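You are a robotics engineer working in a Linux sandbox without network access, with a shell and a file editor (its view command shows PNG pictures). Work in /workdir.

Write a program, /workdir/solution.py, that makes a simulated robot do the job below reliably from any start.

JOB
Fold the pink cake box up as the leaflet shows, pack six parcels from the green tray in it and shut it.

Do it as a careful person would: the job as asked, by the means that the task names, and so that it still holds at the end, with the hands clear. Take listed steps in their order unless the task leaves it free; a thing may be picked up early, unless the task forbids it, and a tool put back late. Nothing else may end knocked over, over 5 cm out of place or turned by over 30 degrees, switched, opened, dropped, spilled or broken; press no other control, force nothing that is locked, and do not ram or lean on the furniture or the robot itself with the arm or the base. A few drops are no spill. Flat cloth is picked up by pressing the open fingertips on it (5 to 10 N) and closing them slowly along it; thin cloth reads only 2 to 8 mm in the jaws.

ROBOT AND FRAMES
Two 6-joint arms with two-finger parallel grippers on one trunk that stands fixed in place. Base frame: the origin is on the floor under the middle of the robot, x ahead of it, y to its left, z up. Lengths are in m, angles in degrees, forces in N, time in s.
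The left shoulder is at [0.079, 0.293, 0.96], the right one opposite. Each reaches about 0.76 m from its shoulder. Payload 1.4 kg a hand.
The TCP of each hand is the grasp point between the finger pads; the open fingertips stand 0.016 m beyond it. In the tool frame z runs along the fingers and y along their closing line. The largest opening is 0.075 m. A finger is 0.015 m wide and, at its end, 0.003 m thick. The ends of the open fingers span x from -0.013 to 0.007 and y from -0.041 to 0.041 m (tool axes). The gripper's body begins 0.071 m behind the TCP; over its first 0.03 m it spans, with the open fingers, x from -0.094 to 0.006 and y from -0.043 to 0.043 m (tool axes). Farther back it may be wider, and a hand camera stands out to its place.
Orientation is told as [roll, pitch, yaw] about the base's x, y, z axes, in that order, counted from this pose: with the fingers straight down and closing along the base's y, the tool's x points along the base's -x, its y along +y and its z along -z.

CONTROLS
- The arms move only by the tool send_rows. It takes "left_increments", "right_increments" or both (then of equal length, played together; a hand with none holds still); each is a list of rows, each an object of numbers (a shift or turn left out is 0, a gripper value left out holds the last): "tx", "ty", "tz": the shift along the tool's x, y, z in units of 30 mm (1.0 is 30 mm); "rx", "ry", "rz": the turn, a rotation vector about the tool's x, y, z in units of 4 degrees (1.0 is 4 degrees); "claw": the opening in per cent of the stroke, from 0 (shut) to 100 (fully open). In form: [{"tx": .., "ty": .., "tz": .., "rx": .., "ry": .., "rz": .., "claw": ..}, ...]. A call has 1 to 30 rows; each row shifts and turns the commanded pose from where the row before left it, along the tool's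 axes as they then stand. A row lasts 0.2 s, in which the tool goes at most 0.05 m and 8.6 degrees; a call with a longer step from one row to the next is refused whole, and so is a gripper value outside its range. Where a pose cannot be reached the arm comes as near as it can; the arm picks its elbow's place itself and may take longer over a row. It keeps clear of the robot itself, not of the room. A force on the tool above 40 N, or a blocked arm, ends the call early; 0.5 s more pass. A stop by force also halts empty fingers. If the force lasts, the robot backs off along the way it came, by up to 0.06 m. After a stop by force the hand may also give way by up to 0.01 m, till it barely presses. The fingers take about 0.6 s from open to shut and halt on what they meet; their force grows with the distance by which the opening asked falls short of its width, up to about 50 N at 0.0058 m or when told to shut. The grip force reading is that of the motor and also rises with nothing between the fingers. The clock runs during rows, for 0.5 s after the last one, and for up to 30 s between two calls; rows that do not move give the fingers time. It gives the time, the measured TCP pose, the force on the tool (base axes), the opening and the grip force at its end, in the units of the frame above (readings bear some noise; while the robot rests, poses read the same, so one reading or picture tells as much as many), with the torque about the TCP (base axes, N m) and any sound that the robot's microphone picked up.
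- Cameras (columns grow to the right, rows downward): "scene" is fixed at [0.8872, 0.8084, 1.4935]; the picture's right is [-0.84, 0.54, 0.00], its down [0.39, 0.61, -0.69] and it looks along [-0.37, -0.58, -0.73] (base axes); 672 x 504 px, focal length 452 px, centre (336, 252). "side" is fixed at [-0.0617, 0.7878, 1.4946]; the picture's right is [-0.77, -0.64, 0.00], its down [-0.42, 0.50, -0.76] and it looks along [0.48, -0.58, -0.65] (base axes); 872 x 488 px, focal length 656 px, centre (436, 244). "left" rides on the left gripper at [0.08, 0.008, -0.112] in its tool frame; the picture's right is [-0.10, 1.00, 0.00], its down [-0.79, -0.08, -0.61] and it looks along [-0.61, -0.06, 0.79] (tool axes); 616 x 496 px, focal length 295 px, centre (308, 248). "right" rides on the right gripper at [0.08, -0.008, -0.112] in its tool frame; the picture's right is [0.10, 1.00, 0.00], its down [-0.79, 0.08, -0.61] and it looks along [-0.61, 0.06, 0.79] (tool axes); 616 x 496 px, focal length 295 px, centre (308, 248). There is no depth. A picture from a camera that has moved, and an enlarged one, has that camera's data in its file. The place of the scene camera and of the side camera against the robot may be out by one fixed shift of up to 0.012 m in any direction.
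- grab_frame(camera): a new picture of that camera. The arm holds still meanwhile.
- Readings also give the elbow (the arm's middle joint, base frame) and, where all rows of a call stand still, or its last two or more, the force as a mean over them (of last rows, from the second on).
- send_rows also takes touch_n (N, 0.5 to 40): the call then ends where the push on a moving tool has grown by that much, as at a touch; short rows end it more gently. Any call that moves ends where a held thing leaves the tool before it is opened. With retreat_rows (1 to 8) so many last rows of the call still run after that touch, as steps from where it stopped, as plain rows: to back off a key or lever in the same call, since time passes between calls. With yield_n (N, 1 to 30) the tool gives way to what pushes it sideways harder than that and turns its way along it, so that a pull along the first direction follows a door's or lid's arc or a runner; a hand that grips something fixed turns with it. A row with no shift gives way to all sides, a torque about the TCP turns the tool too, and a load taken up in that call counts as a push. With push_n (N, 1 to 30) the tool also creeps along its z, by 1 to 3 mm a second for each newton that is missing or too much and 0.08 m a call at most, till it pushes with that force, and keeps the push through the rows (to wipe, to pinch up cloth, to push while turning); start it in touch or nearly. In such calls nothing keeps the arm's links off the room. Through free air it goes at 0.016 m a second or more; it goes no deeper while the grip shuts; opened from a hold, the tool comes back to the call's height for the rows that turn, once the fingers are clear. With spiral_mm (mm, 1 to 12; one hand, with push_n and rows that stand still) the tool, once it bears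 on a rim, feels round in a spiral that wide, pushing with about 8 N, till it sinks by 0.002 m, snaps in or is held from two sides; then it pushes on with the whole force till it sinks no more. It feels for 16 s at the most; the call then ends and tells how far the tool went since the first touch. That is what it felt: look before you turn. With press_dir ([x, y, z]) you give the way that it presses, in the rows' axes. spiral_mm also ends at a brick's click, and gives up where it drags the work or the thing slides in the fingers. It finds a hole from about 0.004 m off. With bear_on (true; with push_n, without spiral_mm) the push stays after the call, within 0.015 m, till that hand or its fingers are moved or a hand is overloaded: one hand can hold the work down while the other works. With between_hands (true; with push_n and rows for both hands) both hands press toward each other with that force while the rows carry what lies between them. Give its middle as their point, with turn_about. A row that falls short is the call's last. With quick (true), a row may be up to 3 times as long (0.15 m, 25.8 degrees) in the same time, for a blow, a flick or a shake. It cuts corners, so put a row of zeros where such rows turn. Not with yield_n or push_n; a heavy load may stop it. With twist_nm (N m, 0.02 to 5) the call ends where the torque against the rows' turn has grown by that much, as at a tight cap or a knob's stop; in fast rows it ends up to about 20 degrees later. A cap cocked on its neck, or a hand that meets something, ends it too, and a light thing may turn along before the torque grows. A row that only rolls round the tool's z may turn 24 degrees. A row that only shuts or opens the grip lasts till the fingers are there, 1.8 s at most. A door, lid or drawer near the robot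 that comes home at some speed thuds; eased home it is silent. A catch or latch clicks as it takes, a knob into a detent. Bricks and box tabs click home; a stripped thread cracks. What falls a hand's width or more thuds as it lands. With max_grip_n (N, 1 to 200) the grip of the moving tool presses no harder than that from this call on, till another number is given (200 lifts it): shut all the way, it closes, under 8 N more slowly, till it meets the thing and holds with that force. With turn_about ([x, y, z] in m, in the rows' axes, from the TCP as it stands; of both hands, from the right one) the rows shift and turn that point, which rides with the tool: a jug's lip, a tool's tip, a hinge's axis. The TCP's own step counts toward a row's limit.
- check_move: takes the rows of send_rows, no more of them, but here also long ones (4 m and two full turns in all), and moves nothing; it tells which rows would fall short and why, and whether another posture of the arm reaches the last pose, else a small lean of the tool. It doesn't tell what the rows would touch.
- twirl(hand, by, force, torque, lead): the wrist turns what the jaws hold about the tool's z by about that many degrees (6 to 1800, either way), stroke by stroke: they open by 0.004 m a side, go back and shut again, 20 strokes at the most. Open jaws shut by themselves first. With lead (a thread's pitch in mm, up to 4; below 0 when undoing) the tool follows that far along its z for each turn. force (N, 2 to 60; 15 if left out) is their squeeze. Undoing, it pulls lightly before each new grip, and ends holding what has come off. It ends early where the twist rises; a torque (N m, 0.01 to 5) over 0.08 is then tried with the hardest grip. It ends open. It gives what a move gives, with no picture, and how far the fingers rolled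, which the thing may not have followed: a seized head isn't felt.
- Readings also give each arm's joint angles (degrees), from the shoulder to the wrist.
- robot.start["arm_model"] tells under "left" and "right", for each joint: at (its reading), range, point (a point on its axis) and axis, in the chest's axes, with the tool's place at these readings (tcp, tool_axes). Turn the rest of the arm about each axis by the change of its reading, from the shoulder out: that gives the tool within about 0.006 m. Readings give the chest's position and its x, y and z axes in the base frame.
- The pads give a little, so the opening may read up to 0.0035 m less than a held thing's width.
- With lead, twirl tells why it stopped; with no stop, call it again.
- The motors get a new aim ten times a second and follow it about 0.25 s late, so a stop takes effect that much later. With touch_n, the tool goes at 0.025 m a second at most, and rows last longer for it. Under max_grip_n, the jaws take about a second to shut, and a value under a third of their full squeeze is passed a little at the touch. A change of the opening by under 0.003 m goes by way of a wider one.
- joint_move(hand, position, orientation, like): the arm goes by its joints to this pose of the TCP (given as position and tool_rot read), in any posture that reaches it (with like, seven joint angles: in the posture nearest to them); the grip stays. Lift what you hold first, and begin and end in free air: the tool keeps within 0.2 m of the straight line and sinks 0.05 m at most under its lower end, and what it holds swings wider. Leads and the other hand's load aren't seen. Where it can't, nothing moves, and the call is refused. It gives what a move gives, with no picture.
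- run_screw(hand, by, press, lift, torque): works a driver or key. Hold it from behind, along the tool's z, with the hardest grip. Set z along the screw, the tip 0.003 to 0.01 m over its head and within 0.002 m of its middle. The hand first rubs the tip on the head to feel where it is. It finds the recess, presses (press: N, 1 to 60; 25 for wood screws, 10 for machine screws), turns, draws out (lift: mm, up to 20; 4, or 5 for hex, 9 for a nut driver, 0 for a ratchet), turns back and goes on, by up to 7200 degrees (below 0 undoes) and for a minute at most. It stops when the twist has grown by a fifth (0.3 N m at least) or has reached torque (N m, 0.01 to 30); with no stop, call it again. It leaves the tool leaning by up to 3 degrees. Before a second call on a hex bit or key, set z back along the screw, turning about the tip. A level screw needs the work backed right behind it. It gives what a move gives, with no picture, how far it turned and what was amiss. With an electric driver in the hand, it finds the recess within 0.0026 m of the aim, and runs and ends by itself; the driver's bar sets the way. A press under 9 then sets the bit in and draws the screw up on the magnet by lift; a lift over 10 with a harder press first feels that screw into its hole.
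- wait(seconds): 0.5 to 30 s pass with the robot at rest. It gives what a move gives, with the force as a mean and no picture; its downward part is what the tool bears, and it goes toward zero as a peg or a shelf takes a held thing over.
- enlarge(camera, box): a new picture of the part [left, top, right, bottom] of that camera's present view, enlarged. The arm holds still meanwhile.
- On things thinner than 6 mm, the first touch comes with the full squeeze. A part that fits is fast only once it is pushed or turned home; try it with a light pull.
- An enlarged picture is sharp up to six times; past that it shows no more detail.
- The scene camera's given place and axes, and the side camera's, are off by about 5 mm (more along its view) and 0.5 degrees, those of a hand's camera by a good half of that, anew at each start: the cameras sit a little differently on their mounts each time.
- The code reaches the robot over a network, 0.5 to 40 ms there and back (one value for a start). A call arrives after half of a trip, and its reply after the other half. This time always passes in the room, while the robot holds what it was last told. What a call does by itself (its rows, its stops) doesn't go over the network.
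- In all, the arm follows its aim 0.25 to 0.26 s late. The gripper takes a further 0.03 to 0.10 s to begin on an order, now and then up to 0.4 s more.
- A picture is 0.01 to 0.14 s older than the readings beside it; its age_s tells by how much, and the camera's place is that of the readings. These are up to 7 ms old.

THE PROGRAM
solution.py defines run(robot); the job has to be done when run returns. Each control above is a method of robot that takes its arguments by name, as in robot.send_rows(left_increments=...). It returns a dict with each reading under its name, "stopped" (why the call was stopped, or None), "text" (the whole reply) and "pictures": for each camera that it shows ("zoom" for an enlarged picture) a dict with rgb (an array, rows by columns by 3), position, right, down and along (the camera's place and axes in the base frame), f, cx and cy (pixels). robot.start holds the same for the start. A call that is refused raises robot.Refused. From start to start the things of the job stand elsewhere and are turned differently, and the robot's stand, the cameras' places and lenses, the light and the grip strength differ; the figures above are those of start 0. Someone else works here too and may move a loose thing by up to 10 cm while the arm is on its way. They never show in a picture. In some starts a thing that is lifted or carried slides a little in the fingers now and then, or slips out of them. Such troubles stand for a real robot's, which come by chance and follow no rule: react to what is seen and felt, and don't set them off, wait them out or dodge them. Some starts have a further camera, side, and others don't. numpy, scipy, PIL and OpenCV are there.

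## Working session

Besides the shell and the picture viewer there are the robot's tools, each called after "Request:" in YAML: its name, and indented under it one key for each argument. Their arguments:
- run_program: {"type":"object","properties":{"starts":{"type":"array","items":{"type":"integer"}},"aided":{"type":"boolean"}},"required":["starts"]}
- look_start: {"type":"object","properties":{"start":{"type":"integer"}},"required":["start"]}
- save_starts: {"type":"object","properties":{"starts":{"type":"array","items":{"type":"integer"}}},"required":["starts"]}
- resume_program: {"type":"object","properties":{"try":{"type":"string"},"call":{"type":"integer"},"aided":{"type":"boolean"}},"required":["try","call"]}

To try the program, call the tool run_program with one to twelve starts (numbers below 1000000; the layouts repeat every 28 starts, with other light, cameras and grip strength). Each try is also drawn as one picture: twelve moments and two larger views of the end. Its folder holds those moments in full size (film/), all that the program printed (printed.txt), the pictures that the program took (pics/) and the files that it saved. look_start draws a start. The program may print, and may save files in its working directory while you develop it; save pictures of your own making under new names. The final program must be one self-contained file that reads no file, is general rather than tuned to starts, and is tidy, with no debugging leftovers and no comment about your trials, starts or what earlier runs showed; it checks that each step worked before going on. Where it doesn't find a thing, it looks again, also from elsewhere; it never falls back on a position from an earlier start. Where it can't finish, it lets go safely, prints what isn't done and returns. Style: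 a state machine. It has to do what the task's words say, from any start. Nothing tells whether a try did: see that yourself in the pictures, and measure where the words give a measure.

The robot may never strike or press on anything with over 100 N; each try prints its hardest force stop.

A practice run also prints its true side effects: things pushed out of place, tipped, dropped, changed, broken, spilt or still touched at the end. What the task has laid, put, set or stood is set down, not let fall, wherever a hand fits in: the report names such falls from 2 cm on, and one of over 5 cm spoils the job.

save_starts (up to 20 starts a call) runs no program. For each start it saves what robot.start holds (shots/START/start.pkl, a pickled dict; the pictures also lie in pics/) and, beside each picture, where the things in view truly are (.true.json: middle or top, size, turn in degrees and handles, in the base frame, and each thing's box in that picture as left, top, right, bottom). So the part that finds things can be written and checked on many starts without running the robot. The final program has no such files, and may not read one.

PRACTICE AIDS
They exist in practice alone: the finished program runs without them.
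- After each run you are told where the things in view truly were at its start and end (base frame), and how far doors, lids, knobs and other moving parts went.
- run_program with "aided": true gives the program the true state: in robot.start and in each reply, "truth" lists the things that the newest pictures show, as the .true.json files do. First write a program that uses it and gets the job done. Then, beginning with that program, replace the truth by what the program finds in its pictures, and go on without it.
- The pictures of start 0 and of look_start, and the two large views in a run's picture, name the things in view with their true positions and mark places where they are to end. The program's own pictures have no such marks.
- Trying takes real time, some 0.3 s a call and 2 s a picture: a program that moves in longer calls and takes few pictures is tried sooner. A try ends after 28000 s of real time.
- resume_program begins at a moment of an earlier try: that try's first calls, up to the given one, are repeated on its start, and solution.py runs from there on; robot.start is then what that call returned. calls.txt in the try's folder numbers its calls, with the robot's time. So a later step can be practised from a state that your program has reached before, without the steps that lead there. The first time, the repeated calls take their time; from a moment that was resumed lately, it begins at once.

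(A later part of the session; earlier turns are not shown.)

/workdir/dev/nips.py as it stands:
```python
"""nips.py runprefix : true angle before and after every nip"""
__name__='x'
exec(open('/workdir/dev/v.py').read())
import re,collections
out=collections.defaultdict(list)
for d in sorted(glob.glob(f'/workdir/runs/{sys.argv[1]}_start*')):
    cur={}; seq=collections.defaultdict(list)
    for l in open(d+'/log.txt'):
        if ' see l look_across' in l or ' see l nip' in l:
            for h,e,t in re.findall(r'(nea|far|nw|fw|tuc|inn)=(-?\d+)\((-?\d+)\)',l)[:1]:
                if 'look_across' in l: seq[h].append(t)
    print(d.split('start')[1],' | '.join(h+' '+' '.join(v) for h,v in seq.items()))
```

```bash
cd /workdir; python3 dev/v.py 073_start28 350 392 nw | cut -c1-200; echo; python3 dev/nips.py 071 2>&1 | cut -c1-200
```

```text
351 travel l16 [-109 0 68|-83 -0 68] F[2 -1 -1] w26.0/0 box[9 2 -0 -1] 
354 settle l2 [-110 -0 64|-84 -1 63] F[-0 0 2] w26.0/0 box[10 2 -0 -1] 
355 settle l2 [-110 -0 63|-84 -1 62] F[-2 -0 -0] w26.0/0 box[10 2 -0 -1] 
356 slide_box l4 [-110 0 30|-84 -0 29] F[-0 0 2] w26.0/0 box[10 2 -0 -1] 
357 slide_box l1 [-97 -0 29|-94 -0 28] F[0 -0 2] w2.2/49 box[6 1 -0 -1] 
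358 slide_box l9 [-85 -43 29|-83 -43 29] F[-2 0 1] w2.2/50 box[18 -40 0 -1] 
359 slide_box l7 [-101 0 107|-77 -0 106] F[0 0 -1] w24.2/0 box[6 1 1 -2] 
362 travel l9 [-140 230 11|-66 230 11] F[-1 -2 1] w74.1/0 box[10 3 1 -1] nw=0 
365 settle l2 [-136 232 9|-62 231 9] F[-2 -2 2] w74.1/0 box[7 2 1 -1] nw=0 
366 nip l4 [-138 230 1|-64 230 1] F[-1 2 15] w74.1/0 box[7 2 1 -1] nw=0 
367 nip l5 [-131 230 0|-64 230 1] F[-2 2 20] w66.7/11 box[7 2 1 -1] nw=0 
368 nip l21 [-99 232 29|-59 231 -0] F[-2 -1 17] w49.3/0 box[7 3 1 0] nw=0 
369 nip l12 [-129 234 75|-56 234 60] F[0 -1 -2] w74.4/0 box[6 2 1 0] nw=0 
370 travel l6 [54 231 80] F[-6 -3 -0] w0.0/37 box[6 2 1 0] nw=0 
374 travel l6 [-135 230 13|-62 230 13] F[2 2 -2] w73.5/0 box[8 1 1 -0] nw=0 
377 settle l2 [-135 232 10|-61 231 11] F[-0 -1 1] w73.5/0 box[8 2 1 -0] nw=0 
378 settle l2 [-137 230 9|-63 230 9] F[0 0 0] w73.5/0 box[8 2 1 -0] nw=0 
379 nip l4 [-138 230 1|-65 230 1] F[-0 1 10] w73.5/0 box[8 2 1 -0] nw=0 
380 nip l5 [-132 230 -0|-65 229 0] F[-1 3 20] w66.7/11 box[7 1 1 -0] nw=0 
381 nip l21 [-101 231 28|-61 230 -1] F[-1 -1 19] w49.3/0 box[7 1 1 -0] nw=0 
382 nip l12 [-131 234 74|-59 234 59] F[3 1 -1] w73.8/0 box[5 0 0 1] nw=0 
383 travel l6 [53 230 80] F[-6 -2 0] w0.0/24 box[5 0 0 1] nw=0 
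387 travel l7 [-139 227 12|-65 227 12] F[1 2 -2] w74.1/0 box[8 0 1 -0] nw=0 
390 settle l2 [-137 231 11|-63 231 12] F[-2 -1 1] w74.1/0 box[7 1 1 -0] nw=0 
391 settle l2 [-137 232 10|-63 232 10] F[-1 -1 2] w74.1/0 box[7 1 1 -0] nw=0 
392 nip l4 [-138 231 0|-64 230 1] F[-1 -1 12] w73.8/0 box[7 1 1 -0] nw=0 

1 nea 22 29 36 44 85 | far 23 52 87 94
12 nea 23 37 71 87 | far 22 38 73 87 92 | nw 16 34 28 75 94 | fw 9 10 12 14 14 15 27 84 92 | tuc 27 39 59
13 nea 22 52 86 88 | far 21 48 87 | nw 12 14 41 82 90 | fw 28 86 95 | tuc 28 32 54
2 nea 0 12 13 12 17 17 21 26 34 68 87 90 | far 21 30 66 87 | nw 6 31 83 86 95 | fw 13 20 51 92 | tuc 26 26 36 61
23 nea 13 30 74 86 | far 10 25 42 15
24 nea 23 39 74 88 | far 10 24 32 68 87 | nw 7 34 82 89 | fw 23 71 93 | tuc 24 36 56
26 nea 0 1 22 47 83 87 | far 21 34 70 87 | nw 8 9 26 83 87 95 | fw 13 51 89 | tuc 26 36 53
3 nea 12 31 79 87 89 | far 0 0 0 0 0 1 9 16 17 28 61 86 | nw 15 44 89 | fw 26 80 90 | tuc 26 41 60
6 nea 22 32 63 86 89 | far 20 42 72 88 | nw 16 38 42 94 | fw 27 85 93 | tuc 28 37 57
7 nea 21 46 86 91 | far 19 32 70 87
8 nea 21 36 68 86 | far 17 45 87 | nw 0 0 1 2 3 30 66 | fw 10 14 58 92 | tuc 15 31 52
9 nea 22 58 86 90 | far 21 52 86 | nw 13 38 37 86 96 | fw 7 31 85 94 | tuc 28 36 57
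```

```bash
cd /workdir; cat src/2_box.py; cat src/1_basics.py
```

```text
# ---------------------------------------------------------------- the box
CARD = 0.003


def _mirror(outline):
    return [(-x, y) for x, y in outline[::-1]]


def _both(half):
    return half + _mirror(half)


def _panels():
    """name -> (parent, a point of the hinge, outward direction, outline); flat, in mm."""
    side = [(94.55, -83.2), (143.6, -83.2), (143.6, 83.2), (94.55, 83.2)]
    front_ear = [(97.5, -142), (131.7, -142), (141.7, -122.5), (141.7, -83.2), (97.5, -83.2)]
    back_ear = [(97.5, 83.2), (141.7, 83.2), (141.7, 119.7), (132, 139), (97.5, 139)]
    wing = [(90, 142), (99.5, 144.6), (107, 150), (114.8, 158.7), (123, 172), (131, 187),
            (131, 275), (90, 290.5)]
    panels = {
        'floor': (None, (0, 0), (0, 1), _both([(94.55, -86.6), (94.55, 86.6)])),
        'front': ('floor', (0, -86.6), (0, -1), _both([(96, -135.7), (96, -91), (94.55, -86.6)])),
        'rim': ('front', (0, -135.7), (0, -1), _both([(92, -142.3), (92, -135.7)])),
        'inner': ('rim', (0, -142.3), (0, -1),
                  _both([(34.6, -188), (36, -191), (68, -191), (69.3, -188), (89.2, -188), (91.7, -142.3)])),
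        'back': ('floor', (0, 86.6), (0, 1), _both([(94.5, 86.6), (94.5, 136)])),
        'lid': ('back', (0, 136), (0, 1), _both([(90.3, 136), (90.3, 298)])),
        'tuck': ('lid', (0, 298), (0, 1), _both([(85.3, 298), (74, 338)])),
    }
    for name, sign, flip in (('far', 1, list), ('near', -1, _mirror)):
        panels[name] = ('floor', (sign * 94.55, 0), (sign, 0), flip(side))
        panels[name + ' front ear'] = (name, (0, -83.2), (0, -1), flip(front_ear))
        panels[name + ' back ear'] = (name, (0, 83.2), (0, 1), flip(back_ear))
        panels[name + ' wing'] = ('lid', (sign * 90, 0), (sign, 0), flip(wing))
    return {name: (parent, np.array([*hinge, 0]) / 1000, np.array([*out, 0.]), np.array(outline) / 1000)
            for name, (parent, hinge, out, outline) in panels.items()}


PANELS = _panels()
SLOTS = [np.array(o) / 1000 for s in ([(33.8, -81.8), (33.8, -77.1), (70.3, -77.1), (70.3, -81.8)],)
         for o in (s, _mirror(s))]


def carried_by(hinges):
    """The panels that move when these creases are folded."""
    moved = set(hinges)
    for name, (parent, *_) in PANELS.items():
        if parent in moved:
            moved.add(name)
    return moved


def inside(outline, points):
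    """Which of the points lie within the polygon."""
    x, y = points[:, 0, None], points[:, 1, None]
    (x0, y0), (x1, y1) = outline.T, np.roll(outline, -1, 0).T
    crosses = ((y0 > y) != (y1 > y)) & (x < x0 + (y - y0) * (x1 - x0) / (y1 - y0 + 1e-12))
    return crosses.sum(1) % 2 == 1


def _edge_samples(spacing=0.004):
    """Points round the panels: their panel, place and outward normal in the flat blank, and the kind of edge."""
    samples = []
    for index, (name, (_, _, _, outline)) in enumerate(PANELS.items()):
        for loop in [outline] + (SLOTS if name == 'floor' else []):
            for a, b in zip(loop, np.roll(loop, -1, 0)):
                count = int(np.linalg.norm(b - a) / spacing)
                out = unit([(b - a)[1], (a - b)[0]])
                for k in range(count):
                    point = a + (k + 0.5) / count * (b - a)
                    creased = any(inside(panel[3], (point + 0.0008 * out)[None])[0] for panel in PANELS.values())
                    kind = 'slot' if loop is not outline else 'crease' if creased else 'cut'
                    if kind != 'crease' or k % 2:
                        samples.append((index, [*point, 0], [*out, 0], kind))
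    return map(np.array, zip(*samples))


EDGE_OWNER, EDGE_PLACE, EDGE_NORMAL, EDGE_KIND = _edge_samples()


def panel_frames(angles):
    """Turn and shift of each panel from the flat blank to the box's frame."""
    frames = {}
    for name, (parent, hinge, out, _) in PANELS.items():
        if parent is None:
            frames[name] = np.eye(3), np.zeros(3)
            continue
        turn, shift = frames[parent]
        fold = turn @ cv2.Rodrigues(np.array([out[1], -out[0], 0]) * np.radians(angles.get(name, 0.)))[0]
        frames[name] = fold, turn @ hinge + shift - fold @ hinge
    return frames
"""Fold the pink cake box, pack the six parcels and shut it."""
import re
from collections import Counter, namedtuple
from functools import cached_property
from itertools import product

import cv2
import numpy as np
from scipy.spatial.transform import Rotation

TABLE = 0.72
UP = np.array([0., 0., 1.])
FINGERS_DOWN = np.diag([-1., 1., -1.])


class Trouble(Exception):
    """A step did not turn out as it should."""


def unit(v):
    v = np.asarray(v, float)
    return v / np.linalg.norm(v)


def turn(vector):
    """Rotation matrix of a rotation vector."""
    return cv2.Rodrigues(np.asarray(vector, float))[0]


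def turn_vector(matrix):
    return Rotation.from_matrix(matrix).as_rotvec()


def about(axis, degrees):
    return turn(unit(axis) * np.radians(degrees))


def nearest_rotation(matrix):
    u, _, v = np.linalg.svd(matrix)
    return u @ v


def cross(a, b):
    return a[..., [1, 2, 0]] * b[..., [2, 0, 1]] - a[..., [2, 0, 1]] * b[..., [1, 2, 0]]


def spun(vectors, axis, angles):
    """Vectors turned about a unit axis, each by its own angle."""
    cos, sin = np.cos(angles)[..., None], np.sin(angles)[..., None]
    return vectors * cos + cross(axis, vectors) * sin + axis * (vectors * axis).sum(-1, keepdims=True) * (1 - cos)


def angle_about(axis, start, end):
    """The turn about a unit axis that takes one vector toward another."""
    return np.arctan2((cross(start, end) * axis).sum(-1), (start * end).sum(-1) - (start @ axis) * (end @ axis))


def mm(*values):
    return np.array(values, float) / 1000


def ray(degrees):
    return np.array([np.cos(np.radians(degrees)), np.sin(np.radians(degrees))])


def wrapped(degrees, period=360):
    return (degrees + period / 2) % period - period / 2
```

```bash
cd /workdir; cat dev/lib.py | head -40; cat dev/nips.py; cat src/3_arm.py
```

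```text
import glob,pickle,sys,time
for _f in sorted(glob.glob('/workdir/src/*.py')): exec(compile(open(_f).read(),_f,'exec'))
np.set_printoptions(suppress=True,linewidth=200,precision=2)
def save(n,im): cv2.imwrite(n,im[...,::-1])
def overlay(w,v):
    im=v.rgb.copy(); E=w.edges(v,w.frames())
    for u,b in zip(E.pixels,E.banded): cv2.circle(im,(int(u[0]),int(u[1])),1,(0,255,255) if b else (0,0,255),-1)
    cs,_=cv2.findContours(v.hidden.astype('u1'),cv2.RETR_LIST,cv2.CHAIN_APPROX_SIMPLE); cv2.drawContours(im,cs,-1,(0,255,0),1)
    return im
def grid(ims,n=3,size=None):
    size=size or ims[0].shape[1::-1]
    ims=[cv2.resize(i,size,interpolation=cv2.INTER_AREA) for i in ims]; ims+= [ims[0]*0]*(-len(ims)%n)
    return np.vstack([np.hstack(ims[i:i+n]) for i in range(0,len(ims),n)])
class Fake:
    def __init__(s,start): s.start=start
def load(run,tag):
    d=pickle.loads(pickle.load(open(glob.glob(f'/workdir/runs/{run}*/checks.pkl')[0],'rb'))[tag])
    w=World(d['start']); w.state[:]=d['state']; w.cover=d['cover']; w.blocks=d.get('blocks',{}); m=Mover(Fake(d['start']),w); m.aims=d['aims']; m.trims=d['trims']; m.reply=d['reply']
    for h,a in w.arms.items(): a.read(d['reply']); a.command=d['cmd'][h]
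    return m,w
def looks(run):
    start,L=pickle.load(open(glob.glob(f'/workdir/runs/{run}*/looks.pkl')[0],'rb'))
    return start,L
def at_look(start,l):
    w=World(start); w.state[:]=l['state']; w.cover=l['cover'].astype('f8')
    for h,a in w.arms.items(): a.read(l['reply'])
    return w,View(w,l['cam'],l['pic'])
SHORT={'near':'left side','far':'right side','near wing':'left lid wing','far wing':'right lid wing','rim':'wall top','inner':'inner wall','front':'front wall','back':'back wall','near front ear':'left front ear','far front ear':'right front ear','near back ear':'left back ear','far back ear':'right back ear','lid':'box lid','tuck':'tuck'}
def tnow(l,part):
    r=[t['now'] for t in l['truth'] or [] if t['name'].endswith(SHORT.get(part,part)) and 'now' in t]
    return r[0] if r else None
import json
def start(k): return pickle.load(open(f'/workdir/shots/{k}/start.pkl','rb'))
def truth(k):
    T=[]
    for f in sorted(glob.glob(f'/workdir/shots/{k}/pics/*.true.json')):
        d=json.load(open(f))
        for t in (d if isinstance(d,list) else d.get('things')):
            if not any(t['name']==u['name'] and t.get('centre')==u.get('centre') for u in T): T.append(t)
    return T
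"""nips.py runprefix : true angle before and after every nip"""
__name__='x'
exec(open('/workdir/dev/v.py').read())
import re,collections
out=collections.defaultdict(list)
for d in sorted(glob.glob(f'/workdir/runs/{sys.argv[1]}_start*')):
    cur={}; seq=collections.defaultdict(list)
    for l in open(d+'/log.txt'):
        if ' see l look_across' in l or ' see l nip' in l:
            for h,e,t in re.findall(r'(nea|far|nw|fw|tuc|inn)=(-?\d+)\((-?\d+)\)',l)[:1]:
                if 'look_across' in l: seq[h].append(t)
    print(d.split('start')[1],' | '.join(h+' '+' '.join(v) for h,v in seq.items()))


# ---------------------------------------------------------------- the arms
FINGERTIP = 0.016
STROKE = 0.075
# How far ahead the wrist and the hand's camera must stay of the trunk.
TRUNK_TO_WRIST, TRUNK_TO_CAMERA = 0.15, 0.195
LINK = 0.045
JOINTS = [0, 1, 3, 4, 5, 6]
# The errors of an arm: a small turn and shift ahead of each joint, each joint's sag per N m,
# and the turn and shift of the camera on its mount.
ARM_ERRORS = 48
SAG, MOUNT = slice(36, 42), slice(42, 48)
USUAL_SAG = np.radians([0, 0.03, 0.05, 0.5, 0.6, 0])
MOTOR_GIVE = np.radians([0.17, 0.17, 0.14, 3.0, 3.0, 4.5])


def finger_points(side, opening):
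    """Corners of a finger in the tool's frame."""
    profile = mm((6, 16, 3), (-7, 16, 3), (6, -14, 8), (-33, -14, 7), (6, -53, 24), (-65, -40, 14),
                 (-94, -48, 22), (-94, -66, 22), (6, -66, 24))
    return np.array([(x, side * (opening / 2 + y), z) for x, z, thick in profile for y in (0, thick)])


def block_points(low, high):
    return mm(*[(x, y, z) for x in (low[0], high[0]) for y in (low[1], high[1]) for z in (low[2], high[2])])


PALM = block_points((-96, -45, -85), (7, 45, -63))
WRIST = block_points((-92, -30, -190), (-14, 30, -85))
STALK = block_points((-20, -20, -134), (100, 20, -98))


def _outline_points(sections, spacing):
    """Points round a body that is given by its cross-sections: z, least and most x, least and most y."""
    sections, points = np.array(sections, float), []
    for z in np.linspace(sections[0, 0], sections[-1, 0], int(np.ptp(sections[:, 0]) / spacing) + 2):
        x0, x1, y0, y1 = (np.interp(z, sections[:, 0], column) for column in sections.T[1:])
        xs, ys = (np.linspace(a, b, int((b - a) / spacing) + 2) for a, b in ((x0, x1), (y0, y1)))
        points += [(x, y, z) for x in xs for y in ys if x in (x0, x1) or y in (y0, y1) or z == sections[-1, 0]]
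    return np.array(points) / 1000


FINGER_SKIN = _outline_points([(-66, -94, 6, 0, 24), (-48, -94, 6, 0, 20), (-40, -65, 6, 0, 17), (-26, -45, 6, 0, 12),
                               (-6, -26, 6, 0, 7), (16, -7, 6, 0, 3)], 9)
BODY_SKIN = np.vstack([_outline_points([(-100, -96, 7, -55, 55), (-64, -96, 7, -55, 55)], 12),
                       _outline_points([(-225, -90, 0, -40, 40), (-100, -90, -5, -35, 35)], 18),
                       _outline_points([(-134, 0, 100, -22, 22), (-96, 0, 100, -22, 22)], 12)])


def hand_skin(opening):
    """Points all over the hand, and the gap that each should keep from other things."""
    finger = FINGER_SKIN + [0, opening / 2, 0]
    points = np.vstack([finger, finger * [1, -1, 1], BODY_SKIN])
    return points, np.clip(0.12 * (FINGERTIP - points[:, 2]) - 0.001, -0.003, 0.01)


def camera_pose(picture):
    return np.array(picture['position']), nearest_rotation(np.column_stack([picture[k] for k in ('right', 'down', 'along')]))


class Arm:
    """Kinematics of one arm, as its motors read it and as it truly stands."""

    def __init__(self, name, start, errors):
        model, chest = start['arm_model'][name], np.round(start['chest position'], 3)
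        self.name, self.errors = name, errors
        self.home = np.radians(model['at'])[JOINTS]
        self.limits = np.radians(model['range'])[JOINTS]
        self.points = np.array(model['point'])[JOINTS] + chest
        self.axes = np.array([unit(a) for a in np.array(model['axis'])[JOINTS]])
        self.tcp = np.array(model['tcp']) + chest
        self.tool = nearest_rotation(np.array(model['tool_axes']).T)
        self.read(start)
        self.command = self.reading
        place, axes = camera_pose(start['pictures'][name])
        self.camera = (place - self.reading[0]) @ self.reading[1], self.reading[1].T @ axes

    def error_spread(self):
        spread = np.zeros(ARM_ERRORS)
        for i, axis in enumerate(self.axes):
            spread[6 * i:6 * i + 6] = [np.radians(0.3)] * 3 + [0.0008] * 3
        spread[:6] = [np.radians(1.0)] * 3 + [0.003] * 3
        spread[SAG] = np.radians([1e-3, 0.05, 0.15, 0.3, 0.3, 0.1])
        spread[MOUNT] = [np.radians(0.35)] * 3 + [0.004] * 3
        cover = np.diag(spread ** 2)
        for i, axis in enumerate(self.axes):
            cover[6 * i:6 * i + 3, 6 * i:6 * i + 3] += np.outer(axis, axis) * np.radians(1.2 if i < 2 else 2.2) ** 2
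        return cover

    def read(self, reply):
        name = self.name
        self.joints = np.radians(reply[name + '_joint angles'])[JOINTS]
        self.reading = (np.array(reply[name + '_position']),
                        Rotation.from_euler('xyz', reply[name + '_tool_rot'], degrees=True).as_matrix() @ FINGERS_DOWN)
        self.opening = reply[name + '_grip_width']
        self.force = np.array(reply.get(name + '_mean force', reply[name + '_ft_force']))

    def chain(self, joints, errors=None):
        """TCP, tool axes, and for each joint its point, its axis and the axes of the link ahead of it."""
        links, points = np.zeros((6, 3, 3)), np.zeros((6, 3))
        axes, shift = np.eye(3), np.zeros(3)
        for i in range(6):
            links[i], points[i] = axes, axes @ self.points[i] + shift
            if errors is not None:
                points[i] += axes @ errors[6 * i + 3:6 * i + 6]
                axes = axes @ turn(errors[6 * i:6 * i + 3])
            axes = axes @ turn(self.axes[i] * (joints[i] - self.home[i]))
            shift = points[i] - axes @ self.points[i]
        return axes @ self.tcp + shift, axes @ self.tool, points, np.einsum('ijk,ik->ij', links, self.axes), links

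    def weight_torques(self, joints):
        tcp, tool, points, axes, _ = self.chain(joints)
        centres = np.array([points[0], (points[1] + points[2]) / 2, (points[2] + points[3]) / 2,
                            points[4], points[5], tcp + tool @ mm(-40, 0, -100)])
        weights = 9.81 * np.array([0, 1.5, 1.0, 0.45, 0.4, 0.7])
        levers = np.array([weights[i:] @ (centres[i:] - points[i]) for i in range(6)])
        return (cross(levers, -UP) * axes).sum(1)

    def true_chain(self, joints):
        return self.chain(joints + (USUAL_SAG + self.errors[SAG]) * self.weight_torques(joints), self.errors)

    def corrected(self, place, axes):
        """Where a frame on the hand truly is that the motors read at this place."""
        (read_tcp, read_tool), (tcp, tool) = self.chain(self.joints)[:2], self.true_chain(self.joints)[:2]
        change = tool @ read_tool.T
        return tcp + change @ (place - read_tcp), change @ axes

    @property
    def pose(self):
        return self.corrected(*self.reading)

    def reach(self, tcps, tools):
        """Rough joint readings for many poses at once, and the degrees that are left to the nearest limit."""
        (base, shoulder, elbow, wrist, side, roll), (swing, pitch, _, _, yaw, twist) = self.points, self.axes
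        crossing = side + yaw * ((roll - side) @ yaw)
        hubs = tcps + tools @ ((crossing - self.tcp) @ self.tool)
        turns = np.zeros(hubs.shape[:-1] + (6,))
        turns[..., 0] = angle_about(swing, crossing - base, hubs - base)
        centres = base + spun(hubs - base, swing, -turns[..., 0])
        ahead, across = (spun(tools @ (v @ self.tool), swing, -turns[..., 0]) for v in (twist, yaw))
        turns[..., 4] = (np.arcsin(np.clip(ahead @ pitch, -1, 1)) - np.arcsin(twist @ pitch)) * np.sign(cross(yaw, twist) @ pitch)
        bend = angle_about(pitch, spun(twist, yaw, turns[..., 4]), ahead)
        turns[..., 5] = angle_about(twist, yaw, spun(spun(across, pitch, -bend), yaw, -turns[..., 4]))
        span = centres - spun(crossing - wrist, pitch, bend) - shoulder
        upper, lower = elbow - shoulder, wrist - elbow
        cosine = ((span ** 2).sum(-1) - upper @ upper - lower @ lower) / (2 * np.linalg.norm(upper) * np.linalg.norm(lower))
        turns[..., 2] = np.arccos(np.clip(cosine, -1, 1)) - angle_about(pitch, upper, lower)
        turns[..., 1] = angle_about(pitch, upper + spun(lower, pitch, turns[..., 2]), span)
        turns[..., 3] = bend - turns[..., 1] - turns[..., 2]
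        offsets = (self.errors[:36].reshape(6, 6)[:, :3] * self.axes).sum(1)
        joints = (self.home + turns - offsets + np.pi) % (2 * np.pi) - np.pi
        room = np.minimum(np.degrees(joints - self.limits[:, 0]) - [0, 0, 20, 0, 0, 0], np.degrees(self.limits[:, 1] - joints) - [0, 0, 8, 0, 0, 0])
        eyes = tcps + tools @ self.camera[0]
        spare = np.minimum(hubs[..., 0] - TRUNK_TO_WRIST, eyes[..., 0] - TRUNK_TO_CAMERA + np.maximum(np.abs(eyes[..., 1]) - 0.2, 0))
        return joints, np.minimum(room.min(-1), 500 * spare)

    def solve(self, tcp, tool, seed=None, margin=2.):
        """Joint readings that bring the hand truly to this pose, or None."""
        low, high = self.limits[:, 0] + np.radians(margin), self.limits[:, 1] - np.radians(margin)
        if seed is None:
            seed = self.reach(tcp, tool)[0]
        joints, last = np.clip(seed, low, high), np.inf
        for _ in range(40):
            place, axes, points, joint_axes, _ = self.true_chain(joints)
            miss = np.r_[tcp - place, 0.2 * turn_vector(tool @ axes.T)]
            size = np.linalg.norm(miss)
            if size < 1e-4:
                return joints
            if abs(last - size) < 2e-5:
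                break
            slopes = np.vstack([cross(joint_axes, place - points).T, 0.2 * joint_axes.T])
            step = slopes.T @ np.linalg.solve(slopes @ slopes.T + 5e-5 * np.eye(6), miss)
            joints, last = np.clip(joints + step * min(1, 0.4 / np.abs(step).max()), low, high), size
        return None

    def pushing(self, joints, force, point):
        """Joint aims with which the soft arm, standing at these angles, pushes so at a point of the tool."""
        tcp, tool, points, axes, _ = self.true_chain(joints)
        aims = joints + (MOTOR_GIVE + USUAL_SAG) * (cross(axes, tcp + tool @ point - points) @ force)
        return np.clip(aims, *(self.limits + [0.01, -0.01]).T)

    def blocks(self, joints=None, opening=None):
        """The hand and forearm as blocks: middle, axes and half size."""
        tcp, tool, points = self.true_chain(self.joints if joints is None else joints)[:3]
        half = 500 * (self.opening if opening is None else opening)
        corners = [((-28, -half - 7, -8), (6, half + 7, 16)), ((-55, -half - 14, -33), (6, half + 14, -8)),
                   ((-96, -half - 24, -66), (7, half + 24, -33)), ((-96, -62, -100), (7, 62, -64)),
                   ((-90, -42, -260), (0, 42, -100)), ((0, -22, -134), (100, 22, -96))]
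        blocks = [(tcp + tool @ (mm(*low) + mm(*high)) / 2, tool, (mm(*high) - mm(*low)) / 2) for low, high in corners]
        for start, end in zip(points[2:5], points[3:6]):
            axes = np.linalg.qr(np.column_stack([end - start, UP, [1, 2, 3]]))[0]
            blocks.append(((start + end) / 2, axes, np.array([np.linalg.norm(end - start) / 2, 0, 0]) + LINK))
        return blocks

    def spine(self, joints):
        """Roughly, points along the middle of the links from the elbow on, for many postures at once."""
        turns = joints - self.home + (self.errors[:36].reshape(6, 6)[:, :3] * self.axes).sum(1)
        points = np.repeat(self.points[None], len(joints), 0)
        for i in range(4, -1, -1):
            points[:, i + 1:] = self.points[i] + spun(points[:, i + 1:] - self.points[i], self.axes[i], turns[:, i, None])
        return np.hstack([np.linspace(points[:, i], points[:, i + 1], count, axis=1) for i, count in ((2, 8), (3, 3), (4, 3))])

    def hand_parts(self, opening=None):
        opening = self.opening if opening is None else opening
        return [finger_points(1, opening), finger_points(-1, opening), PALM, WRIST, STALK]

    def bodies(self):
        """The arm as convex point clouds in the room, the hand's parts first."""
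        tcp, tool, points = self.true_chain(self.joints)[:3]
        ball = np.vstack([np.eye(3), -np.eye(3), block_points((-600,) * 3, (600,) * 3)])
        links = [np.vstack([points[i] + 0.05 * ball, points[i + 1] + 0.05 * ball]) for i in range(1, 5)]
        return [tcp + part @ tool.T for part in self.hand_parts()] + links
```

```bash
cd /workdir; cat src/6_motion.py
```

```text
# ---------------------------------------------------------------- moving
FELL_SHORT = 'the arm did not follow'
PARKED = {name: (np.array([0.28, side * 0.42, TABLE + 0.21]), about(UP, side * 25) @ FINGERS_DOWN)
          for name, side in (('left', 1), ('right', -1))}


def between(start, end, share):
    (p0, r0), (p1, r1) = start, end
    return p0 + share * (p1 - p0), r0 @ turn(share * turn_vector(r0.T @ r1))


def pose_gap(start, end):
    return np.linalg.norm(end[0] - start[0]), np.degrees(np.linalg.norm(turn_vector(start[1].T @ end[1])))


def lies_apart(one, other, distance, degrees):
    return np.linalg.norm(one[:2] - other[:2]) > distance or abs(wrapped(one[2] - other[2])) > degrees


def carried_along(pose, start, end):
    """Where a pose goes when the box goes from one lie to another."""
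    change = about(UP, end[2] - start[2])
    return np.r_[end[:2], 0] + change @ (pose[0] - np.r_[start[:2], 0]), change @ pose[1]


def held(values, k):
    return values[min(k, len(values) - 1)]


def raised(pose, height):
    return pose[0] + height * UP, pose[1]


class Mover:
    """Takes true poses of the hands and turns them into rows."""

    def __init__(self, robot, world):
        self.robot, self.world, self.arms = robot, world, world.arms
        self.aims = {name: arm.joints.copy() for name, arm in self.arms.items()}
        self.trims = {name: np.zeros(3) for name in self.arms}
        self.reply, self.adrift, self.pins, self.clicks = robot.start, set(), {}, 0

    def call(self, control, **arguments):
        reply = getattr(self.robot, control)(**arguments)
        self.clicks += str(reply.get('heard')).count('click')
        if 'left_position' in reply:
            self.reply = reply
            for arm in self.arms.values():
                arm.read(reply)
        return reply

    def rest(self, seconds=0.5):
        self.call('wait', seconds=seconds)

    def view(self, camera):
        return View(self.world, camera, self.call('grab_frame', camera=camera)['pictures'][camera])

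    def close_view(self, middle, half_width=0.24):
        """The scene camera's picture of the surroundings of a point, enlarged."""
        whole = View(self.world, 'scene', self.robot.start['pictures']['scene'])
        size = np.array(whole.hidden.shape[::-1], float)
        half = min(whole.f * half_width / whole.depth(middle), size[0] / 2) * size / size[0]
        centre = np.clip(whole.project(middle), half, size - half)
        reply = self.call('enlarge', camera='scene', box=[float(v) for v in (*(centre - half), *(centre + half))])
        return View(self.world, 'scene', reply['pictures']['zoom'])

    def glance(self, name, distance=0.02):
        """Bring the box's place and its loose creases up to date by what a hand sees from where it is."""
        self.rest()
        return self.world.study(self.view(name), distance)

    def look(self, name, distance=0.02):
        """The same where much depends on it, with the scene camera's second opinion."""
        if not self.glance(name, distance):
            raise Trouble('the box is not where it was')
        if self.world.loose:
            self.world.study(self.close_view(self.world.outline(carried_by(sum(self.world.loose, ()))).mean(0)), 0)

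    def confirm(self, name, *poses):
        """Make sure that the box still lies about where it did, and suit poses that were planned for it."""
        lie = self.world.box_lie
        if not self.glance(name) or lies_apart(lie, self.world.box_lie, 0.014, 5):
            raise Trouble('the box has moved')
        return [carried_along(pose, lie, self.world.box_lie) for pose in poses]

    def peer(self, name, eye, targets, unlike=(), opening=None):
        """A picture of the targets, by a hand's camera from about this point."""
        self.travel(name, plan_look(self.world, name, eye, targets, unlike), opening)
        self.rest()
        return self.view(name)

    def park(self, name, opening=None):
        if pose_gap(self.aim(name), PARKED[name])[0] > 0.02:
            self.travel(name, PARKED[name], opening)

    def withdraw(self):
        """Park the right hand, and the left one first if that may be in its way."""
        if self.way_to('right', PARKED['right'], 0)[0] > 1e-4:
            self.park('left')
        self.park('right')

    def let_go(self, name, keep_grip=False):
        """Ease any press, open the jaws somewhat and lift the hand clear."""
        arm = self.arms[name]
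        self.pins.pop(name, None)
        if arm.pose[0][2] < TABLE + 0.09:
            self.play({name: [arm.joints] * 4}, None if keep_grip else {name: arm.opening + 0.016})
            self.play({name: self.way_up(name, self.aims[name], 0.13)})

    def squeeze(self, name):
        return self.reply[name + '_finger_force']

    def aim(self, name):
        """The true pose that the hand was last sent to."""
        return self.arms[name].true_chain(self.aims[name])[:2]

    def resume_from_reading(self, name):
        arm = self.arms[name]
        arm.command, self.aims[name], self.trims[name] = arm.reading, arm.joints.copy(), np.zeros(3)

    def realign(self, name):
        """After a row that fell short, the commanded pose is unknown; a move by the joints sets it afresh."""
        self.resume_from_reading(name)
        command, reply = self.arms[name].command, self.reply
        try:
            self.call('joint_move', hand=name, position=reply[name + '_position'],
                      orientation=reply[name + '_tool_rot'], like=reply[name + '_joint angles'])
        except self.robot.Refused:
            self.adrift.add(name)
            return
        self.arms[name].command = command
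        self.adrift.discard(name)

    def along_lines(self, name, poses, speed=0.1, seed=None):
        """Joint angles for each row of a way along straight lines through the poses."""
        arm, joints = self.arms[name], self.aims[name] if seed is None else seed
        way, start = [], arm.true_chain(joints)[:2]
        for end in poses:
            distance, degrees = pose_gap(start, end)
            count = max(1, int(np.ceil(max(distance / (0.2 * speed), degrees / min(7., 100 * speed)) - 0.05)))
            for share in np.arange(1, count + 1) / count:
                last, joints = joints, arm.solve(*between(start, end, share), joints)
                if joints is None or np.abs(joints - last).max() > 0.6:
                    raise Trouble(f'the {name} hand cannot reach {np.round(end[0], 3)}')
                way.append(joints)
            start = end
        return way

    def along_joints(self, name, start, end):
        chain, way = self.arms[name].chain, [start]
        for share in np.linspace(0, 1, 121)[1:]:
            joints = start + share * (end - start)
            distance, degrees = pose_gap(chain(way[-1])[:2], chain(joints)[:2])
            if distance > 0.036 or degrees > 6 or share == 1:
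                way.append(joints)
        return way[1:]

    def rows_to(self, name, joints, claw):
        """The row that takes the commanded pose to these joint angles."""
        arm, self.aims[name] = self.arms[name], joints
        (p0, r0), (p1, r1) = arm.command, arm.chain(joints)[:2]
        distance, degrees = pose_gap((p0, r0), (p1 + self.trims[name], r1))
        p1, r1 = arm.command = between((p0, r0), (p1 + self.trims[name], r1), 1 / max(1, distance / 0.049, degrees / 8.5))
        values = np.r_[(p1 - p0) @ r0 / 0.03, np.degrees(turn_vector(r0.T @ r1)) / 4]
        row = dict(zip(('tx', 'ty', 'tz', 'rx', 'ry', 'rz'), map(float, values)))
        if claw is not None:
            row['claw'] = float(np.clip(100 * claw / STROKE, 0, 100))
        return row

    def play(self, ways, claws=None, carrying=False, insist=False, **options):
        """Send the hands along their ways of joint angles together. Returns why they were stopped, if so.

        Card that gives way between the jaws is reported as a lost load; unless a load is carried, the rows go on.
        If insisted on, they also go on after a stop by force, which a fingertip that skids under its press brings about.
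        """
        claws = {name: np.atleast_1d(claw) for name, claw in (claws or {}).items()}
        steps = [{name: (held(way, k), held(claws.get(name, [None]), k)) for name, way in ways.items()}
                 for k in range(max(map(len, ways.values())))]
        stops = 0
        while steps:
            rows = {name + '_increments': [self.rows_to(name, *step[name]) for step in steps[:30]] for name in steps[0]}
            reply = self.call('send_rows', **rows, **options)
            if stopped := reply['stopped']:
                stops, row = stops + 1, re.search(r'row (\d+)', stopped)
                standing = {name: (aim, None) for name, aim in self.aims.items()}
                for name in self.arms:
                    self.resume_from_reading(name)
                if not row or stops > 3 or not ('left the tool' in stopped and not carrying or 'force' in stopped and insist):
                    return stopped
                steps = [{**standing, **step} for step in steps[min(int(row[1]), len(steps)) - 1:]]
                steps = [{name: (self.aims[name] + share * (joints - self.aims[name]), None) for name, (joints, _) in steps[0].items()}
                         for share in (0.35, 0.7, 1)] + steps
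                continue
            for name in steps[0]:
                distance, degrees = pose_gap(self.arms[name].command, self.arms[name].reading)
                if 'out of reach' in reply['text'] or distance > 0.13 or degrees > 40:
                    self.realign(name)
                    return FELL_SHORT
            steps = steps[30:]
        return None

    def line(self, name, poses, speed=0.1, opening=None, **options):
        claws = None if opening is None else {name: opening}
        return self.play({name: self.along_lines(name, poses, speed)}, claws, **options)

    def grip(self, name, opening, **options):
        return self.play({name: [self.aims[name]]}, {name: opening}, **options)

    def way_through(self, name, poses, pushes=None):
        """A row for each pose; a push is a force and the point of the tool that is to give it."""
        arm, joints, way = self.arms[name], self.aims[name], []
        for k, pose in enumerate(poses):
            joints = arm.solve(*pose, joints)
            if joints is None:
                raise Trouble(f'the {name} hand cannot reach {np.round(pose[0], 3)}')
            way.append(arm.pushing(joints, *held(pushes, k)) if pushes else joints)
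        return way

    def follow(self, name, poses, openings=None, pushes=None, **options):
        claws = None if openings is None else {name: openings}
        return self.play({name: self.way_through(name, poses, pushes)}, claws, **options)

    def way_to(self, name, pose, opening):
        """The cost and the rows of a way up, over by the joints and down, at the least height that keeps well clear of everything."""
        arm, goal = self.arms[name], self.arms[name].solve(*pose)
        if goal is None:
            raise Trouble(f'the {name} hand cannot reach {np.round(pose[0], 3)}')
        best = np.inf, None
        for height in (0, 0.08, 0.12, 0.17, 0.23, 0.3):
            up, down = self.way_up(name, self.aims[name], height), self.way_up(name, goal, height)
            way = up + self.along_joints(name, up[-1], down[-1]) + down[-2::-1]
            tcps, tools = map(np.array, zip(*(arm.true_chain(joints)[:2] for joints in way)))
            room = self.world.room_for(name, tcps, tools, max(opening, arm.opening))
            gone = np.r_[0, np.cumsum(np.linalg.norm(np.diff(tcps, axis=0), axis=1) + 0.03 * np.abs(np.diff(way, axis=0)).max(1))]
            wanted = np.minimum(np.minimum(room[0] + 0.2 * gone, room[-1] + 0.2 * (gone[-1] - gone)), 0.02)
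            lack = np.square(np.maximum(wanted - room, 0)).sum()
            if lack + 1e-4 * height < best[0]:
                best = lack + 1e-4 * height, way[1:]
            if lack < 1e-5:
                break
        return best

    def way_up(self, name, joints, height):
        arm, way = self.arms[name], [joints]
        tcp, tool = arm.true_chain(joints)[:2]
        rise = TABLE + height - tcp[2]
        for lift in np.linspace(0, rise, int(np.ceil(max(rise, 0) / 0.025)) + 1)[1:]:
            higher = arm.solve(tcp + lift * UP, tool, way[-1], np.array([3, 3, 20, 3, 3, 3]))
            way.append(way[-1] + [0, -0.06, 0, 0, 0, 0] if higher is None else higher)
        return way

    def travel(self, name, pose, opening=None):
        for _ in range(2):
            if name in self.adrift:
                self.realign(name)
            _, way = self.way_to(name, pose, self.arms[name].opening if opening is None else opening)
            if opening is None:
                stopped = self.play({name: way + way[-1:]}, carrying=True)
            else:
                stopped = self.play({name: way + way[-1:]}, {name: opening}, max_grip_n=200)
            if stopped != FELL_SHORT:
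                break
        if stopped:
            raise Trouble(f'the {name} hand was stopped on its way ({stopped})')

    def settle(self, name, pose, within=0.0008, tries=4):
        """Make up for friction and sag till the free hand truly stands at the pose."""
        arm = self.arms[name]
        for _ in range(tries):
            miss = pose[0] - arm.pose[0]
            if np.linalg.norm(miss) < within:
                break
            self.trims[name] = self.trims[name] + 0.8 * np.clip(self.aim(name)[0] - arm.pose[0], -0.01, 0.01)
            self.line(name, [pose, pose])
        return np.linalg.norm(pose[0] - arm.pose[0])


TIP = mm(0, 0, 16)


def stances(lean=(0, 0), spread=(0, 12, 24, 36), headings=range(-180, 180, 20)):
    """Ways to hold a hand, each with its departure from the wanted lean (degrees toward x and y)."""
    for size in spread:
        for direction in range(0, 360, 45 if size else 360):
            x, y = np.add(lean, size * ray(direction))
            for heading in headings:
                yield size, turn(np.radians([y, -x, 0])) @ about(UP, heading) @ FINGERS_DOWN


def handiest(world, hand, motions, opening, room=0.012, **scene):
    """Of these motions (cost, TCPs, tool axes and whatever else), the one that suits the arm best, or None."""
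    arm, motions = world.arms[hand], list(motions)
    costs, tcps, tools = (np.array(column) for column in list(zip(*motions))[:3])
    joints, slack = arm.reach(tcps, tools)
    slack = np.where(np.abs(np.diff(joints, axis=1, prepend=joints[:, :1])).max((1, 2)) < 1.5, slack.min(1), -1)
    worths = np.minimum(slack, 22) - costs - 1.5 * np.abs(joints[:, 0] - arm.joints).max(1)
    order = np.array([k for k in np.argsort(-worths) if slack[k] > 4], int)
    best, chosen = -np.inf, None
    for batch in np.array_split(order, len(order) // 40 + 1):
        if not len(batch) or worths[batch[0]] <= best:
            break
        spares = world.room_for(hand, np.vstack(tcps[batch]), np.vstack(tools[batch]), opening, rough=True, **scene)
        for k, spare in zip(batch, spares.reshape(len(batch), -1).min(1)):
            if spare > 0 and worths[k] - 1500 * max(room - spare, 0) > best:
                spare = world.room_for(hand, tcps[k], tools[k], opening, **scene).min()
                if spare > 0 and (worth := worths[k] - 1500 * max(room - spare, 0)) > best:
                    best, chosen = worth, motions[k]
    return chosen


def plan_look(world, hand, eye, targets, unlike):
    """The handiest pose from which a hand's camera sees the targets past its fingers, unlike the given tool axes."""
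    arm, motions = world.arms[hand], []
    homeward = unit((arm.points[0] - eye) * [1, 1, 0])
    for lean, tool in stances(spread=(0, 15, 30, 45)):
        novelty = min((min(pose_gap((eye, tool), (eye, other))[1], 60) for other in unlike), default=0)
        for shift in (-0.04, 0, 0.04, 0.09, 0.15):
            place = eye + shift * homeward
            seen = (targets - place) @ (tool @ arm.camera[1])
            across, down = np.abs(seen[:, 0]) / np.maximum(seen[:, 2], 0.01), seen[:, 1] / np.maximum(seen[:, 2], 0.01)
            share = np.mean((across < 1) & (down > -0.8) & (down < np.minimum(0.02 + 1.1 * across, 0.58)))
            motions.append((0.12 * lean + 150 * abs(shift) - 60 * share - 0.3 * novelty, [place - tool @ arm.camera[0]], [tool]))
    motion = handiest(world, hand, motions, STROKE, 0.03)
    if motion is None:
        raise Trouble(f'the {hand} hand finds no place to look from')
    return motion[1][0], motion[2][0]
```

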